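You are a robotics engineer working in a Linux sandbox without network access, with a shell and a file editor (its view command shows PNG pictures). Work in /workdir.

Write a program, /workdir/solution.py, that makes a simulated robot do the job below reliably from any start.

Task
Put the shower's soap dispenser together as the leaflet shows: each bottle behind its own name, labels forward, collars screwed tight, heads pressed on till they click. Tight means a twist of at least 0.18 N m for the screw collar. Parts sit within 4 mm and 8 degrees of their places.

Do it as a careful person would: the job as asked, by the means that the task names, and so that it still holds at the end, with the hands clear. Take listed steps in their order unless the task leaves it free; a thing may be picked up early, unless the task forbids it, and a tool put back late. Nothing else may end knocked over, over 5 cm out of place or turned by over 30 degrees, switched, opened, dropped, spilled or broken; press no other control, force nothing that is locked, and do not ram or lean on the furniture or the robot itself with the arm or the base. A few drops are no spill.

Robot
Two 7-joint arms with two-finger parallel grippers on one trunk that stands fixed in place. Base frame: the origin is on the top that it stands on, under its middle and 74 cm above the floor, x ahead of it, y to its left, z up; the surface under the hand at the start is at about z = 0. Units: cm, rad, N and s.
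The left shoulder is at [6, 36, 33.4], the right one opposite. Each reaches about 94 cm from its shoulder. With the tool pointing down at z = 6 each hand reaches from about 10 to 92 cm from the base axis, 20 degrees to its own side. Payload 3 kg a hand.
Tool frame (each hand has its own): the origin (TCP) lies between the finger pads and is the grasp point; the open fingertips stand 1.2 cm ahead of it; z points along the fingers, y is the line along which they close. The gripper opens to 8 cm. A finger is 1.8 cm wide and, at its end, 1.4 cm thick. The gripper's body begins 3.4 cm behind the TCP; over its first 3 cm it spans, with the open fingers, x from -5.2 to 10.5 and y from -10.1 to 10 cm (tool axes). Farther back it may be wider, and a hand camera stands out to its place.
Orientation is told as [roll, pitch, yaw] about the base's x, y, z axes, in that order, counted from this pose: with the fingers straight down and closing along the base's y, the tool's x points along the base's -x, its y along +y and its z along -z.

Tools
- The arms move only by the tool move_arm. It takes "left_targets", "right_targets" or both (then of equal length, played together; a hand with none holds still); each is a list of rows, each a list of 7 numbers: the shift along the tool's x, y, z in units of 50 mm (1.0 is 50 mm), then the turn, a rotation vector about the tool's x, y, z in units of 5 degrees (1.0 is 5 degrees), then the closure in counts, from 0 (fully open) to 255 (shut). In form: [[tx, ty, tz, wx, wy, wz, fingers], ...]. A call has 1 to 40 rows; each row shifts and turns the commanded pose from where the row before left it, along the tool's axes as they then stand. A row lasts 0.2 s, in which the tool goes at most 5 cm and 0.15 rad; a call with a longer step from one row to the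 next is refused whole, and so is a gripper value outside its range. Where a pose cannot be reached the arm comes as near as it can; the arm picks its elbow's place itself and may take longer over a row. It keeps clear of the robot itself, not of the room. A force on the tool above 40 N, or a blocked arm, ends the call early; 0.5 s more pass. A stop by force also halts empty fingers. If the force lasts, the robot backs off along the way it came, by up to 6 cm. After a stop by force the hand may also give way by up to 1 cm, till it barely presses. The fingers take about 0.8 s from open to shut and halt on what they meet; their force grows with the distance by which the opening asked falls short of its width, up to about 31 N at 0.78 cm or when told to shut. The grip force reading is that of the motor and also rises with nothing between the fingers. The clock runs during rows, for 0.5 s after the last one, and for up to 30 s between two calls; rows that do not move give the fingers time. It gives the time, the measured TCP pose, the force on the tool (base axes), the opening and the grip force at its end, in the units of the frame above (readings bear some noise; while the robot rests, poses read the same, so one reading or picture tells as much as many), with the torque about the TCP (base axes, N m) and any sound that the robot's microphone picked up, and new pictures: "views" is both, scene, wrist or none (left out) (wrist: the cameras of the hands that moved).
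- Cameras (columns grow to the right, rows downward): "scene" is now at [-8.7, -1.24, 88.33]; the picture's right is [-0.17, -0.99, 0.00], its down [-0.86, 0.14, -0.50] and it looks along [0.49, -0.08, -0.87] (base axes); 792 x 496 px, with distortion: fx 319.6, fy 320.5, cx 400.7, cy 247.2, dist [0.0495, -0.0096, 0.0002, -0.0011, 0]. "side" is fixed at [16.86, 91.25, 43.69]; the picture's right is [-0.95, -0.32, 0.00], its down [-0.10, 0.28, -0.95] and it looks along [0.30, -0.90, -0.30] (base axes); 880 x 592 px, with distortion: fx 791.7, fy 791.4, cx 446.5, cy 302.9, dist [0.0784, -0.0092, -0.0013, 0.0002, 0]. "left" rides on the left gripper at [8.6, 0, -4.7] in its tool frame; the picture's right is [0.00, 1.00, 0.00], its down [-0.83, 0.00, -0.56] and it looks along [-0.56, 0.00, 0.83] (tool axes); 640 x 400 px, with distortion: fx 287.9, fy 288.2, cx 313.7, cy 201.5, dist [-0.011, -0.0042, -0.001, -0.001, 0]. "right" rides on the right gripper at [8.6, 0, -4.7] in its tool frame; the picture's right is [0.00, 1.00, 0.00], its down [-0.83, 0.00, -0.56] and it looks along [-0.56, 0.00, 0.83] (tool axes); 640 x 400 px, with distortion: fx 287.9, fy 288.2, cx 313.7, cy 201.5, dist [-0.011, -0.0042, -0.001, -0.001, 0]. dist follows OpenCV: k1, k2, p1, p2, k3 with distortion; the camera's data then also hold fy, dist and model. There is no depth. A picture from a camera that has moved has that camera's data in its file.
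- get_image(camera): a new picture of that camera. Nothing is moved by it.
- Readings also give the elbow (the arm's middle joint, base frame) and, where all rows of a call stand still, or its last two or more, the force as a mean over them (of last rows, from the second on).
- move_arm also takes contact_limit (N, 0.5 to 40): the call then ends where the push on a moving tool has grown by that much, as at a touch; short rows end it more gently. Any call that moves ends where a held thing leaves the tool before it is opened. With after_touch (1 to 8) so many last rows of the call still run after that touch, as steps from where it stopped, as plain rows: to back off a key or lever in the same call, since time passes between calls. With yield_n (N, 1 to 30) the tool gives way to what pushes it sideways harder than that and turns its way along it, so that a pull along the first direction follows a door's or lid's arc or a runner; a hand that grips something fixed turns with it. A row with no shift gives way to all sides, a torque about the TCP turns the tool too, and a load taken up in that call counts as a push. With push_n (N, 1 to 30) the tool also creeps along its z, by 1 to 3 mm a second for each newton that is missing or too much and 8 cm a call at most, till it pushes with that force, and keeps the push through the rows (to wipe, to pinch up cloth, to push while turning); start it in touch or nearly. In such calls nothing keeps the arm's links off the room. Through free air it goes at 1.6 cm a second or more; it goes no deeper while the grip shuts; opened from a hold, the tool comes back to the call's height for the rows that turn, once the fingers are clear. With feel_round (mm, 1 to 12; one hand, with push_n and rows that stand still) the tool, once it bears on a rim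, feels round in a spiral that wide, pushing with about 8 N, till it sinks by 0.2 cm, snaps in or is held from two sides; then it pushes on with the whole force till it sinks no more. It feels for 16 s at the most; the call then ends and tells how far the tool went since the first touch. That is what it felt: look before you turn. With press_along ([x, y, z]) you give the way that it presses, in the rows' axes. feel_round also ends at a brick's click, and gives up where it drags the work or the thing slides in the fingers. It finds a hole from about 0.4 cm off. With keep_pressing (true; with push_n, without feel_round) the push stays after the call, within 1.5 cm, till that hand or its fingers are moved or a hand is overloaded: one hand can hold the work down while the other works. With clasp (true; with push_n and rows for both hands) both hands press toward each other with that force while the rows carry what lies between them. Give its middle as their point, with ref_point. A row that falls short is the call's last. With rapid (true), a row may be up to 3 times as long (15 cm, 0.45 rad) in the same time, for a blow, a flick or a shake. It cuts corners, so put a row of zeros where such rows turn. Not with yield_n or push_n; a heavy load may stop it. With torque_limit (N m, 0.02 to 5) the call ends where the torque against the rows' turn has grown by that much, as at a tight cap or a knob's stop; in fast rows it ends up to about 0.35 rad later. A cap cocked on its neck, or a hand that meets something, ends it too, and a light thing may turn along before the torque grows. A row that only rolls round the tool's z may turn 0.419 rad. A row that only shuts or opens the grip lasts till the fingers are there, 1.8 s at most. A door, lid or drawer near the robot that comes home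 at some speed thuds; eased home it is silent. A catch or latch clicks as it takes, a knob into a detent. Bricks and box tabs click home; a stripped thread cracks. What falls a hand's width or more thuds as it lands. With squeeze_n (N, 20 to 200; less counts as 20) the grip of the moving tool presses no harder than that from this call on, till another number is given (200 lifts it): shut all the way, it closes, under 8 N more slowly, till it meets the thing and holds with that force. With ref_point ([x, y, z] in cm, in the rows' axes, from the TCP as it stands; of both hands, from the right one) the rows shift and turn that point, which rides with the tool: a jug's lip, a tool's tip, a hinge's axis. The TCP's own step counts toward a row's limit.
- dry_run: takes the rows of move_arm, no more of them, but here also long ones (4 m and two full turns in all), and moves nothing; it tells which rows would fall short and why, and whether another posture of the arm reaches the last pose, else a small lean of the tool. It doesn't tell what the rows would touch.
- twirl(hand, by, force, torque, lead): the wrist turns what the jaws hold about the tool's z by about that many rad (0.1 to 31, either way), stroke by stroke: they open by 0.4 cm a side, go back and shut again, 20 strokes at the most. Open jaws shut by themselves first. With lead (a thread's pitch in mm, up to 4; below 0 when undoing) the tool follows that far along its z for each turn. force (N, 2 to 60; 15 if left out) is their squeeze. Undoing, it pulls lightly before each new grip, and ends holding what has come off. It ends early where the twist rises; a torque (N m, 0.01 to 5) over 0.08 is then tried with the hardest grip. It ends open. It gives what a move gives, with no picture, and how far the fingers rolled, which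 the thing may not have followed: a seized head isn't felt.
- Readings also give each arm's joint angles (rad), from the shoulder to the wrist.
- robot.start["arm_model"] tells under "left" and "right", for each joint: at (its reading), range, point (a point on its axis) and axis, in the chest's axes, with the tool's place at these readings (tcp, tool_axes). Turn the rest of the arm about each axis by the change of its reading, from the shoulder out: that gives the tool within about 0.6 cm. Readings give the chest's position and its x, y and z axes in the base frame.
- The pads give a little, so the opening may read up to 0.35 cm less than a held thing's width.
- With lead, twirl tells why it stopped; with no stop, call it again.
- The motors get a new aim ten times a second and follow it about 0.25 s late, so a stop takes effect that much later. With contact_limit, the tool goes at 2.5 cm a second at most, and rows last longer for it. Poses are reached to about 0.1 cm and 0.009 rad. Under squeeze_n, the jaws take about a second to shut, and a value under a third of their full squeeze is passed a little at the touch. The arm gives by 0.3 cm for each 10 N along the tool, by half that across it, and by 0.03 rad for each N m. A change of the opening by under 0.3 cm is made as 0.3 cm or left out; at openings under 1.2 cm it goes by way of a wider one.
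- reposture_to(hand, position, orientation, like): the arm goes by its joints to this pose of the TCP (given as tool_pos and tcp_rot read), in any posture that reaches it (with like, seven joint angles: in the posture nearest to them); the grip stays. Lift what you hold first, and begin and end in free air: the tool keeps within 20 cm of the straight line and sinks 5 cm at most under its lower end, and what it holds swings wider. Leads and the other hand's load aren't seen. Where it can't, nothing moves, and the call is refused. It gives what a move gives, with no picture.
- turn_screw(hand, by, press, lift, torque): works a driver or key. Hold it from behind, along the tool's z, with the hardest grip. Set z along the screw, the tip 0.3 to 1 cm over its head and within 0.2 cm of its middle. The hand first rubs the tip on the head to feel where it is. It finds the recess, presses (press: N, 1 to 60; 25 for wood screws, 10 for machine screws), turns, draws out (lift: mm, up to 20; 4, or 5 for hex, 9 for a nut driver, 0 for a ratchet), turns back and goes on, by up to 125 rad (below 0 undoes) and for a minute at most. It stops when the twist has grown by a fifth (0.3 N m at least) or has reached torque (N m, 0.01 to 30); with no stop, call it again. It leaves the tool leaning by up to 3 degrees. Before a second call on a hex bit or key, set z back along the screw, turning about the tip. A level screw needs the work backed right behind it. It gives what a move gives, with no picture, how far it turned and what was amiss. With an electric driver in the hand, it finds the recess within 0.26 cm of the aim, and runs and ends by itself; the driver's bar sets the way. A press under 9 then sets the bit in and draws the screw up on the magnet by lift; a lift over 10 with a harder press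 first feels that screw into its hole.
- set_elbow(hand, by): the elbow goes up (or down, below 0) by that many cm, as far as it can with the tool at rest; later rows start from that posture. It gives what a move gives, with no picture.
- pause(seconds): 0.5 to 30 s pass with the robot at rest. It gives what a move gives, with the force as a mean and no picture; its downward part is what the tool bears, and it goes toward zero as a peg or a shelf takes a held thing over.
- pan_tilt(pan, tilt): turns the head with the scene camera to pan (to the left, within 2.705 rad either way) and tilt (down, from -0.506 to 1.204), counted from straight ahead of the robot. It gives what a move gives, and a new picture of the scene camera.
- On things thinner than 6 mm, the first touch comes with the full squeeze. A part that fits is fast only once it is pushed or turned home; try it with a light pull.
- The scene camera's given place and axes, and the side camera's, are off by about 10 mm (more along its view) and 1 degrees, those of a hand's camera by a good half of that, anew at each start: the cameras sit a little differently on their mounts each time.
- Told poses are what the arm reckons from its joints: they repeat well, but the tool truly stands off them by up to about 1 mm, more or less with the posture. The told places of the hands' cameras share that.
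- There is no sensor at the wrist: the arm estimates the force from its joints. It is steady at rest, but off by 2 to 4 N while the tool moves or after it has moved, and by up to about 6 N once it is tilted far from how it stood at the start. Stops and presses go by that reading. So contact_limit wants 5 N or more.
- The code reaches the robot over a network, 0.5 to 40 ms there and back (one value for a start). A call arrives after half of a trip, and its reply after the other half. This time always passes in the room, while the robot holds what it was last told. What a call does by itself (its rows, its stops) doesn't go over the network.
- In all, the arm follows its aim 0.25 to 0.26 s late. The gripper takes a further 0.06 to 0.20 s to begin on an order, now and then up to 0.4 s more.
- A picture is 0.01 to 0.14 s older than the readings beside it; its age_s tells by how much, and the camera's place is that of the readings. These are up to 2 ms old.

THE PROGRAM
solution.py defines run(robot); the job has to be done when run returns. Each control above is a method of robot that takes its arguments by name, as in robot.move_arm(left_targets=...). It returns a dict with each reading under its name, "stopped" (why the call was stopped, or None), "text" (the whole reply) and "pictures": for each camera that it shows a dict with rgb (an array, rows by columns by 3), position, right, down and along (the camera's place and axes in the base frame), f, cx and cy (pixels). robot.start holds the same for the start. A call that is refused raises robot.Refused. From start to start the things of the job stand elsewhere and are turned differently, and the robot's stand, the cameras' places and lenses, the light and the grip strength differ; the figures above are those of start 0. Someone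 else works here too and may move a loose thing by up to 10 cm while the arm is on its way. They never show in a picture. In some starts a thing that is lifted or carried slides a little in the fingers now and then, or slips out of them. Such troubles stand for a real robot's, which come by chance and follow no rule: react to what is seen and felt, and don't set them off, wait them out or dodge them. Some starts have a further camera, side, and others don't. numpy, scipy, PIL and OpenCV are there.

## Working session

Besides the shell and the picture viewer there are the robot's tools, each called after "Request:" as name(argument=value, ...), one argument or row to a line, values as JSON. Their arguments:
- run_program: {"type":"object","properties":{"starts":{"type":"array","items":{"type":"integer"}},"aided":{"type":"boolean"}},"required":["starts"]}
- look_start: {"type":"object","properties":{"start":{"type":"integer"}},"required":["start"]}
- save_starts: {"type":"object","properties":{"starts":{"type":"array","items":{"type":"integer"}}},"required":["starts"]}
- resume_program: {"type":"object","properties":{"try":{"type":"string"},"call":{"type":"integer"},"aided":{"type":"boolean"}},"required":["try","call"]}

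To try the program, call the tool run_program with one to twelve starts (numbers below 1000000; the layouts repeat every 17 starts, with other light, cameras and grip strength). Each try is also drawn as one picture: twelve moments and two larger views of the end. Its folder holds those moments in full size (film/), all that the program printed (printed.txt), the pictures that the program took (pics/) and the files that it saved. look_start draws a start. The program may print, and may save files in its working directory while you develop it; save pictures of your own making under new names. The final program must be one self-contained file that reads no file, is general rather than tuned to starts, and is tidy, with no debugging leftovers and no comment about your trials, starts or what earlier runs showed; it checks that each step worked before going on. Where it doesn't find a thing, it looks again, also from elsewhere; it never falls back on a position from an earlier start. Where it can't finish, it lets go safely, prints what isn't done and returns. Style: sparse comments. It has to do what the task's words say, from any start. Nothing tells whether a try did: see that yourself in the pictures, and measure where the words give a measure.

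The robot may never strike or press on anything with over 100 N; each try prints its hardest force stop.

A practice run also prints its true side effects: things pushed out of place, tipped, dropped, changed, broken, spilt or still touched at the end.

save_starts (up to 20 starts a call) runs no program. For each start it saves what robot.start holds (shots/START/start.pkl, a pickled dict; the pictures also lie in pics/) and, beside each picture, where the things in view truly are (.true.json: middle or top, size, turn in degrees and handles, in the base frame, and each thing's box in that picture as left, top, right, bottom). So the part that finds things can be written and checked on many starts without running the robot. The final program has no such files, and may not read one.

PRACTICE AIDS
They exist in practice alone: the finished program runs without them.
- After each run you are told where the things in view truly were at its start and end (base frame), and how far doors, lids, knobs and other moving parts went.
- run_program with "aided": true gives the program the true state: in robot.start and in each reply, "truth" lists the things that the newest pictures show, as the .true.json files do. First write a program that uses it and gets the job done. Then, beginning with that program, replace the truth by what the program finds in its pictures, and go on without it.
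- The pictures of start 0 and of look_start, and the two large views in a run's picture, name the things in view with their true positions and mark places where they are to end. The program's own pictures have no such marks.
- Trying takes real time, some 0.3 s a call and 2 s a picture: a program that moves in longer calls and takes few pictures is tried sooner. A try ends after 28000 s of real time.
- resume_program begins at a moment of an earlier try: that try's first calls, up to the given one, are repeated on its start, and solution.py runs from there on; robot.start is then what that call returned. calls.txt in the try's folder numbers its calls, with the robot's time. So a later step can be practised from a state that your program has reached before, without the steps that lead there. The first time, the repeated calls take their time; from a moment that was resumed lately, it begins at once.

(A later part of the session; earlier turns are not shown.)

```bash
cd /workdir; for d in runs/016_*; do echo "== $d $(tail -1 $d/log.txt)"; grep -E "PRINT|REFUSED|OFF|> lose|Error|FOUND" $d/log.txt | cut -c1-130 | awk '{k=$0; sub(/^\[[^]]*\] /,"",k); if(k==p){n++} else {if(n)print "   x" n+1; n=0; print}; p=k}' | head -9; done
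```

```text
== runs/016_start1 [1295.2 c758] cpu 129
[ 943.8 c450] PRINT the head does not go into its place
   x5
[1281.5 c752] PRINT the left hand cannot bring the head to its place
   x24
[1281.5 c752] PRINT Not done: putting the head in its place, and what comes after it; the head cannot be put down
[1281.5 c752] PRINT the left hand cannot bring the head to its place
   x24
[1281.5 c752] PRINT the head cannot be put down
== runs/016_start11 [ 776.5 c359] cpu 118
[ 552.8 c286] PRINT the collar is not where it was
[ 710.9 c334] > lose stand [ 47.5 -37.4   0. ]
[ 710.9 c334] PRINT something near the collar has been moved
[ 719.5 c341]   FOUND stand centre [ 47.4 -37.1   0. ] tilt 0
[ 736.8 c353] PRINT no clear way for the right arm
   x28
[ 736.8 c353] PRINT Not done: putting the collar in its place, and what comes after it; the collar cannot be put down
[ 736.8 c353] PRINT no clear way for the right arm
   x24
== runs/016_start12 [1251.9 c677] cpu 140
[ 214.3 c125] PRINT the orange bottle has been put down, to be taken anew
[1011.6 c483] PRINT the head does not go into its place
   x4
[1239.0 c672] PRINT the left hand cannot bring the head to its place
   x24
[1239.0 c672] PRINT Not done: putting the head in its place, and what comes after it; the head cannot be put down
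[1239.0 c672] PRINT the left hand cannot bring the head to its place
   x24
[1239.0 c672] PRINT the head cannot be put down
== runs/016_start13 [1199.1 c670] cpu 124
[ 232.9 c136] > lose blue bottle [40.2 17.2  5.5]
[ 234.2 c137] PRINT the blue bottle has slipped out of the right hand
[ 241.8 c144]   FOUND blue bottle centre [40.3 17.1  0. ] tilt 0
[ 971.4 c472] PRINT the head does not go into its place
   x4
[1186.5 c665] PRINT the left hand cannot bring the head to its place
   x24
[1186.5 c665] PRINT Not done: putting the head in its place, and what comes after it; the head cannot be put down
[1186.5 c665] PRINT the left hand cannot bring the head to its place
== runs/016_start14 [1215.2 c677] cpu 125
[ 911.3 c429] PRINT the head does not go into its place
   x4
[1122.2 c628]   OFF left [1.03 0.58] [40.6 26.6 15. ] [ 0.367 -0.201 -0.188  2.813  0.52   0.604  1.044]
[1122.2 c628] PRINT the left hand did not get where it was to go
[1126.0 c631] PRINT the head met something over its place
   x5
[1157.7 c647] PRINT the left hand did not get where it was to go
   x2
[1176.9 c654] PRINT the head met something over its place
== runs/016_start16 [ 879.1 c484] cpu 138
[ 555.6 c296] > lose collar [ 42.7 -23.3  16.1]
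[ 556.7 c297] PRINT the collar has slipped out of the right hand
[ 564.3 c304]   FOUND collar centre [ 40.3 -22.1   0. ] tilt 0
[ 586.8 c315] > lose collar [ 40.3 -22.    0. ]
[ 586.8 c315] PRINT the collar is not where it was
[ 596.0 c322]   FOUND collar centre [ 40.3 -22.1   0. ] tilt 0
[ 611.4 c329] > lose collar [ 40.4 -22.    0. ]
[ 611.4 c329] PRINT the collar is not where it was
[ 620.1 c336]   FOUND collar centre [ 40.3 -22.    0. ] tilt 0
== runs/016_start2 [ 975.9 c472] cpu 110
[ 963.1 c465] PRINT a head does not click
[ 964.0 c466] PRINT the right hand cannot bring the head to its place
   x27
[ 964.7 c467] PRINT Not done: putting the head in its place, and what comes after it; the head cannot be put down
[ 964.7 c467] PRINT the right hand cannot bring the head to its place
   x24
[ 964.7 c467] PRINT the head cannot be put down
== runs/016_start4 [1026.2 c523] cpu 118
[ 917.6 c431] PRINT the head does not go into its place
== runs/016_start5 [ 800.7 c398] cpu 110
[ 557.5 c291] REFUSED reposture_to it found no way there; nothing moved {'position': [45.31, -19.64, 20.4], 'orientation': [-0.0, 
[ 709.8 c334] PRINT the collar is not where it was
[ 742.5 c352] REFUSED reposture_to it found no way there; nothing moved {'position': [37.31, -20.19, 20.38], 'orientation': [0.0, 
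[ 742.5 c353] PRINT the right hand did not get where it was to go
[ 742.5 c354] REFUSED reposture_to it found no way there; nothing moved {'position': [47.5, -21.71, 24.17], 'orientation': [0.62, 
[ 748.2 c359] REFUSED reposture_to it found no way there; nothing moved {'position': [37.29, -20.13, 20.38], 'orientation': [0.0, 
[ 748.2 c360] PRINT the right hand did not get where it was to go
[ 748.2 c361] REFUSED reposture_to it found no way there; nothing moved {'position': [51.54, -13.95, 43.5], 'orientation': [0.43, 
[ 753.4 c366] REFUSED reposture_to it found no way there; nothing moved {'position': [37.57, -19.91, 22.0], 'orientation': [0.0, 0
== runs/016_start6 [ 738.3 c332] cpu 128
[ 699.7 c327] PRINT no clear way for the right arm
   x28
[ 699.7 c327] PRINT Not done: putting the collar in its place, and what comes after it; the collar cannot be put down
[ 699.7 c327] PRINT no clear way for the right arm
   x24
[ 699.7 c327] PRINT the collar cannot be put down
== runs/016_start8 [1127.2 c630] cpu 103
[ 907.1 c429] PRINT the head does not go into its place
   x4
[1114.4 c625] PRINT the left hand cannot bring the head to its place
   x24
[1114.4 c625] PRINT Not done: putting the head in its place, and what comes after it; the head cannot be put down
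[1114.4 c625] PRINT the left hand cannot bring the head to its place
   x24
[1114.4 c625] PRINT the head cannot be put down
== runs/016_start9 [1296.0 c744] cpu 142
[ 217.8 c122] PRINT the orange bottle has been put down, to be taken anew
[ 593.0 c312] PRINT the collar is not where it was
[1005.0 c500] PRINT the head does not go into its place
   x2
[1134.8 c613] PRINT the head has been put down, to be taken anew
[1230.5 c691] PRINT the head does not go into its place
[1248.6 c707] PRINT a head does not click
   x3
[1281.1 c738] PRINT the right hand cannot bring the head to its place
```

```bash
cd /workdir; grep -m1 -A52 "take head" runs/016_start8/log.txt | grep -v "follow caddy" | cut -c1-150 | tail -38;  grep -A40 "take collar" runs/016_start6/log.txt | tail -22 | cut -c1-150
```

```text
[ 844.6 c373]     v94 see_part pump s0.88 n31 moved 0.01/0.0 err -0.01 0.15 -0.00 yaw -0.4 tilt 0/0.0
[ 847.9 c375]    move_arm left stopped:  row 7 (left hand): TOUCH heard: None [39.93, 9.05, 18.48] [-0.1, -1.1, -0.9] 2.11
[ 847.9 c375]   lowered head z 17.16 short 0.22 F [-0.1, -1.1, -0.9]
[ 848.8 c376]     v95 see_hold head s0.62 n82 moved 0.02/0.2 err -0.04 0.13 0.16 yaw -2.5 tilt 1/0.1
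[ 848.8 c376]     v95 slid head s0.66 n75 moved 0.08/0.5 err -0.10 0.10 0.19 yaw -2.5 tilt 1/0.4
[ 852.5 c379]    move_arm left stopped:  row 6 (left hand): TOUCH heard: None [39.81, 9.03, 18.5] [0.5, -1.6, 0.1] 2.11
[ 852.5 c379]   lowered head z 17.18 short 0.24 F [0.5, -1.6, 0.1]
[ 853.4 c380]     v96 see_hold head s0.52 n84 moved 0.06/0.5 err -0.03 0.11 0.19 yaw -2.1 tilt 1/0.1
[ 853.4 c380]     v96 slid head s0.67 n76 moved 0.11/1.7 err -0.12 0.03 0.20 yaw -1.9 tilt 1/1.4
[ 856.9 c383]    move_arm left stopped:  row 5 (left hand): TOUCH heard: None [40.31, 9.14, 18.56] [-0.1, -0.4, -1.1] 2.11
[ 856.9 c383]   lowered head z 17.26 short 0.32 F [-0.1, -0.4, -1.1]
[ 857.8 c384]     v97 see_hold head s0.66 n84 moved 0.01/0.3 err -0.21 0.01 0.25 yaw -0.9 tilt 2/0.3
[ 857.8 c384]     v97 slid head s0.68 n80 moved 0.03/1.5 err -0.18 0.01 0.26 yaw -0.5 tilt 2/1.5
[ 861.2 c387]    move_arm left stopped:  row 6 (left hand): TOUCH heard: None [40.07, 8.96, 18.49] [0.5, -1.0, -1.3] 2.11
[ 861.2 c387]   lowered head z 17.19 short 0.25 F [0.5, -1.0, -1.3]
[ 862.1 c388]     v98 see_hold head s0.59 n76 moved 0.03/0.1 err -0.14 -0.01 0.19 yaw -1.7 tilt 2/0.3
[ 862.1 c388]     v98 slid head s0.72 n78 moved 0.05/1.6 err -0.12 0.02 0.22 yaw -1.0 tilt 2/1.1
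[ 865.5 c391]    move_arm left stopped:  row 6 (left hand): TOUCH heard: None [40.1, 9.22, 18.5] [0.6, -1.2, -0.9] 2.11
[ 865.5 c391]   lowered head z 17.24 short 0.30 F [0.6, -1.2, -0.9]
[ 866.4 c392]     v99 see_hold head s0.72 n78 moved 0.01/0.0 err -0.13 0.01 0.24 yaw -0.5 tilt 3/0.2
[ 866.4 c392]     v99 slid head s0.73 n79 moved 0.05/0.7 err -0.09 0.03 0.22 yaw -0.1 tilt 3/0.7
[ 870.0 c395]    move_arm left stopped:  row 6 (left hand): TOUCH heard: None [40.15, 9.02, 18.48] [-0.7, -1.3, -0.4] 2.11
[ 870.0 c395]   lowered head z 17.22 short 0.28 F [-0.7, -1.3, -0.4]
[ 870.9 c396]     v100 see_hold head s0.67 n83 moved 0.02/0.1 err -0.17 0.00 0.23 yaw -0.3 tilt 3/0.3
[ 870.9 c396]     v100 slid head s0.72 n78 moved 0.09/0.6 err -0.09 0.02 0.20 yaw -0.1 tilt 3/0.7
[ 874.5 c399]    move_arm left stopped:  row 6 (left hand): TOUCH heard: None [40.04, 9.2, 18.47] [1.6, -1.0, -1.0] 2.11
[ 874.5 c399]   lowered head z 17.22 short 0.28 F [1.6, -1.0, -1.0]
[ 875.4 c400]     v101 see_hold head s0.71 n80 moved 0.01/0.2 err -0.18 0.09 0.21 yaw -0.3 tilt 3/0.2
[ 875.4 c400]     v101 slid head s0.73 n83 moved 0.06/0.7 err -0.13 0.10 0.20 yaw -0.1 tilt 3/0.6
[ 878.8 c403]    move_arm left stopped:  row 6 (left hand): TOUCH heard: None [40.09, 9.06, 18.48] [0.7, -0.8, -0.8] 2.11
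[ 878.8 c403]   lowered head z 17.22 short 0.28 F [0.7, -0.8, -0.8]
[ 879.7 c404]     v102 see_hold head s0.68 n85 moved 0.01/0.2 err -0.14 0.05 0.31 yaw -0.6 tilt 3/0.2
[ 879.7 c404]     v102 slid head s0.74 n83 moved 0.07/0.7 err -0.10 0.07 0.27 yaw -0.0 tilt 3/0.6
[ 883.4 c407]    move_arm left stopped:  row 6 (left hand): TOUCH heard: None [39.82, 9.07, 18.49] [1.9, -0.2, -0.9] 2.11
[ 883.4 c407]   lowered head z 17.22 short 0.28 F [1.9, -0.2, -0.9]
[ 884.3 c408]     v103 see_hold head s0.70 n82 moved 0.02/0.2 err -0.20 0.08 0.23 yaw -0.6 tilt 3/0.3
[ 884.3 c408]     v103 slid head s0.73 n78 moved 0.08/0.6 err -0.14 0.09 0.19 yaw -0.2 tilt 3/0.7
[ 887.9 c411]    move_arm left stopped:  row 6 (left hand): TOUCH heard: None [40.4, 9.12, 18.5] [1.7, -1.0, 0.1] 2.11
[ 699.7 c327] PRINT no clear way for the right arm
[ 699.7 c327] PRINT no clear way for the right arm
[ 699.7 c327] PRINT no clear way for the right arm
[ 699.7 c327] PRINT no clear way for the right arm
[ 699.7 c327] > put 
[ 699.7 c327] PRINT no clear way for the right arm
[ 699.7 c327] PRINT no clear way for the right arm
[ 699.7 c327] PRINT no clear way for the right arm
[ 699.7 c327] PRINT no clear way for the right arm
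[ 699.7 c327] > put 
[ 699.7 c327] PRINT no clear way for the right arm
[ 699.7 c327] PRINT no clear way for the right arm
[ 699.7 c327] PRINT no clear way for the right arm
[ 699.7 c327] PRINT no clear way for the right arm
[ 699.7 c327] > put 
[ 699.7 c327] PRINT no clear way for the right arm
[ 699.7 c327] PRINT no clear way for the right arm
[ 699.7 c327] PRINT no clear way for the right arm
[ 699.7 c327] PRINT no clear way for the right arm
[ 699.7 c327] PRINT Not done: putting the collar in its place, and what comes after it; the collar cannot be put down
[ 699.7 c327] > put 
[ 699.7 c327] PRINT no clear way for the right arm
```

```bash
cd /workdir; grep -H "snap" runs/016_*/log.txt | sed 's/runs.016_//; s/.log.txt//' | cut -c1-170; echo; for s in 1 9 8 12 2 4 13 14; do echo -n "$s: "; grep -A1 -E "move_arm.*TOUCH" runs/016_start$s/log.txt | grep -B1 "lowered head" | grep TOUCH | sed -E 's/.*heard: ([a-zA-Z]+) \[[^,]*,[^,]*, ([0-9.]+)\].*/\2/' | head -24 | tr '\n' ' '; echo; grep "take head" runs/016_start$s/log.txt | grep -o "lean [0-9]*" | tr '\n' ' '; echo; done
```

```text
start1:[ 971.0 c477]    move_arm left stopped: None heard: snap [65.95, 2.67, 17.97] [-2.9, -1.9, 17.8] 2.06
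start14:[1122.2 c628]    move_arm left stopped: None heard: snap [40.81, 26.69, 16.0] [-2.2, 0.8, 29.8] 2.17
start2:[ 881.3 c395]    move_arm right stopped: None heard: snap [53.87, -21.08, 17.87] [-1.1, -1.2, 11.3] 2.13
start4:[ 944.0 c456]    move_arm right stopped: None heard: snap [42.48, -7.25, 18.06] [-5.5, -2.2, 16.1] 2.07
start4:[ 981.1 c486]    move_arm right stopped: None heard: snap [42.42, -14.97, 18.14] [-5.0, -2.4, 16.7] 2.07
start4:[1017.2 c517]    move_arm right stopped: None heard: snap [42.51, -22.78, 18.04] [-4.3, -2.6, 12.7] 2.07
start9:[ 914.6 c421]    move_arm left stopped: None heard: snap [47.6, 7.03, 18.0] [0.2, 2.9, 12.2] 2.09
start9:[1089.6 c583]    move_arm left stopped: None heard: snap [55.33, 6.18, 17.91] [-0.7, 1.5, 15.2] 2.09

1: 18.59 18.63 18.63 18.63 18.62 18.63 18.56 18.54 18.55 18.53 18.55 18.59 18.55 18.58 18.58 18.54 18.57 18.57 18.57 18.56 18.52 18.53 18.55 18.58 
lean 0 lean 0 
9: 18.53 18.54 18.55 18.56 18.55 18.58 18.61 18.61 18.57 18.54 18.59 18.52 1.69 18.55 18.54 18.55 18.56 18.58 18.53 
lean 0 lean 0 lean 15 lean 0 
8: 18.48 18.5 18.56 18.49 18.5 18.48 18.47 18.48 18.49 18.5 18.51 18.54 18.51 18.48 18.47 18.49 18.5 18.47 18.5 18.5 18.5 18.54 18.49 18.51 
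lean 0 
12: 18.6 18.45 18.49 18.49 18.48 18.44 18.44 18.49 18.46 18.5 18.52 18.49 18.47 18.42 18.49 18.46 18.48 18.5 18.46 18.47 18.45 18.49 18.49 18.54 
lean 0 
2: 18.46 18.92 18.95 18.96 18.92 18.92 18.96 18.93 19.0 
lean 0 lean 45 
4: 18.74 18.73 18.76 18.74 18.77 18.75 18.76 18.76 18.74 18.73 18.71 
lean 30 lean 30 lean 45 
13: 18.53 18.53 18.57 18.56 18.59 18.6 18.61 18.54 18.57 18.6 18.55 18.61 18.6 18.54 18.55 18.53 18.58 18.54 18.57 18.54 18.53 18.52 18.54 18.61 
lean 0 
14: 18.73 18.74 18.77 18.72 18.72 18.78 18.78 18.77 18.76 18.75 18.74 18.78 18.78 18.77 18.72 18.71 18.74 18.71 18.71 18.72 18.71 18.75 18.7 18.75 
lean 15 
```

```bash
cd /workdir; grep -B3 -A16 -m1 "PRINT the collar has slipped" runs/016_start16/log.txt | cut -c1-330 | head -14; echo; grep -E "REFUSED|PRINT|> take|> put" runs/016_start5/log.txt | tail -42 | head -14 | cut -c1-330; for s in 2 5 11 13 14 16; do echo $s; grep -E "lowered (collar|bottle|pump|tray|green|orange|blue)" runs/016_start$s/log.txt | awk '{printf "%s:%s ", substr($(NF-8),1,1), $(NF-6)}'; echo; done
```

```text
[ 553.9 c295] > put 
[ 555.6 c296]    move_arm right stopped:  row 4 (right hand): the held thing left the tool heard: None [42.84, -23.26, 17.77] [0.0, -0.3, -1.0] 0.0
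[ 555.6 c296] > lose collar [ 42.7 -23.3  16.1]
[ 556.7 c297] PRINT the collar has slipped out of the right hand
[ 564.3 c304] > search 2 views ['collar'][('screw collar', [34.6, -6.5, 12.7], 113.0, 0), ('screw collar', [34.1, -19.0, 1.0], 100.0, 0), ('screw collar', [41.4, -22.3, 1.8], 46.0, 148)]
[ 564.3 c304]   FOUND collar centre [ 40.3 -22.1   0. ] tilt 0
[ 564.3 c304] > take collar left cost 2.2 at [ 40.3 -22.1   0. ] lean 0 final True
[ 582.1 c311]     v79 follow collar s0.68 n71 moved 0.08/0.0 err -1.13 0.28 0.20 yaw 0.0 tilt 148/0.0
[ 586.8 c315]     v80 follow collar s0.36 n107 moved 0.07/0.0 err -1.18 0.33 0.20 yaw 0.0 tilt 148/0.0
[ 586.8 c315] > lose collar [ 40.3 -22.    0. ]
[ 586.8 c315] PRINT the collar is not where it was
[ 596.0 c322] > search 2 views ['collar'][('screw collar', [34.6, -6.5, 12.7], 113.0, 0), ('screw collar', [34.1, -19.0, 1.0], 100.0, 0), ('screw collar', [41.4, -22.3, 1.8], 46.0, 148)]
[ 596.0 c322]   FOUND collar centre [ 40.3 -22.1   0. ] tilt 0
[ 596.0 c322] > take collar left cost 2.4 at [ 40.3 -22.    0. ] lean 0 final True

[ 767.4 c390] > put 
[ 767.4 c390] PRINT no clear way for the right arm
[ 767.4 c390] PRINT no clear way for the right arm
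[ 767.4 c390] PRINT no clear way for the right arm
[ 767.4 c390] PRINT no clear way for the right arm
[ 767.4 c390] > put 
[ 767.4 c390] PRINT no clear way for the right arm
[ 767.4 c390] PRINT no clear way for the right arm
[ 767.4 c390] PRINT no clear way for the right arm
[ 767.4 c390] PRINT no clear way for the right arm
[ 767.4 c390] PRINT Not done: putting the collar in its place, and what comes after it; the collar cannot be put down
[ 767.4 c390] > put 
[ 767.4 c390] PRINT no clear way for the right arm
[ 767.4 c390] PRINT no clear way for the right arm
2
t:2.92 b:0.99 b:0.97 b:0.95 p:13.22 p:13.21 p:13.30 c:13.13 c:12.84 c:12.77 c:12.85 
5
t:3.30 t:3.19 t:2.75 b:1.06 b:1.06 b:0.98 p:13.16 p:13.22 p:13.20 c:12.75 c:12.83 
11
t:2.71 b:1.09 b:1.14 b:1.12 p:13.19 p:13.22 p:13.20 c:12.83 c:12.80 
13
t:3.23 t:3.26 t:2.67 b:0.87 b:0.95 b:0.92 p:13.10 p:13.07 p:13.12 p:13.11 p:13.07 p:13.25 c:13.26 c:13.28 c:12.76 c:12.81 c:12.78 
14
t:2.74 b:0.91 b:0.96 b:1.02 p:13.20 p:13.20 p:13.19 c:12.78 c:12.78 c:12.81 
16
t:2.78 b:1.09 b:1.08 b:1.08 p:13.20 p:13.20 p:13.29 c:13.19 c:13.09 c:13.49 c:13.08 c:12.79 
```

```bash
cd /workdir && ls && wc -l dev/*.py
```

```text
__pycache__
build.sh
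dev
m.py
mk.sh
pics
runs
shots
solution.py
start0
sum.sh
v
   314 dev/a_model.py
   379 dev/b_motion.py
   236 dev/c_vision.py
    37 dev/cam0.py
   219 dev/d_scene.py
    94 dev/dbg.py
    25 dev/e1.py
    25 dev/e2.py
    25 dev/e3.py
   320 dev/e_job.py
    56 dev/lib.py
    10 dev/rep.py
    21 dev/show.py
    42 dev/t1.py
    18 dev/t10.py
    22 dev/t11.py
    12 dev/t12.py
    19 dev/t13.py
    14 dev/t14.py
    42 dev/t15.py
    15 dev/t16.py
    29 dev/t17.py
    28 dev/t18.py
    32 dev/t19.py
    17 dev/t2.py
    18 dev/t20.py
    22 dev/t21.py
    13 dev/t22.py
    41 dev/t23.py
    22 dev/t24.py
    21 dev/t25.py
    35 dev/t26.py
    24 dev/t27.py
    15 dev/t28.py
    11 dev/t29.py
    21 dev/t3.py
    15 dev/t30.py
    11 dev/t31.py
    21 dev/t4.py
    25 dev/t5.py
    27 dev/t6.py
    13 dev/t7.py
    14 dev/t8.py
    16 dev/t9.py
    62 dev/x.py
     5 dev/z_dev.py
  2503 total
```

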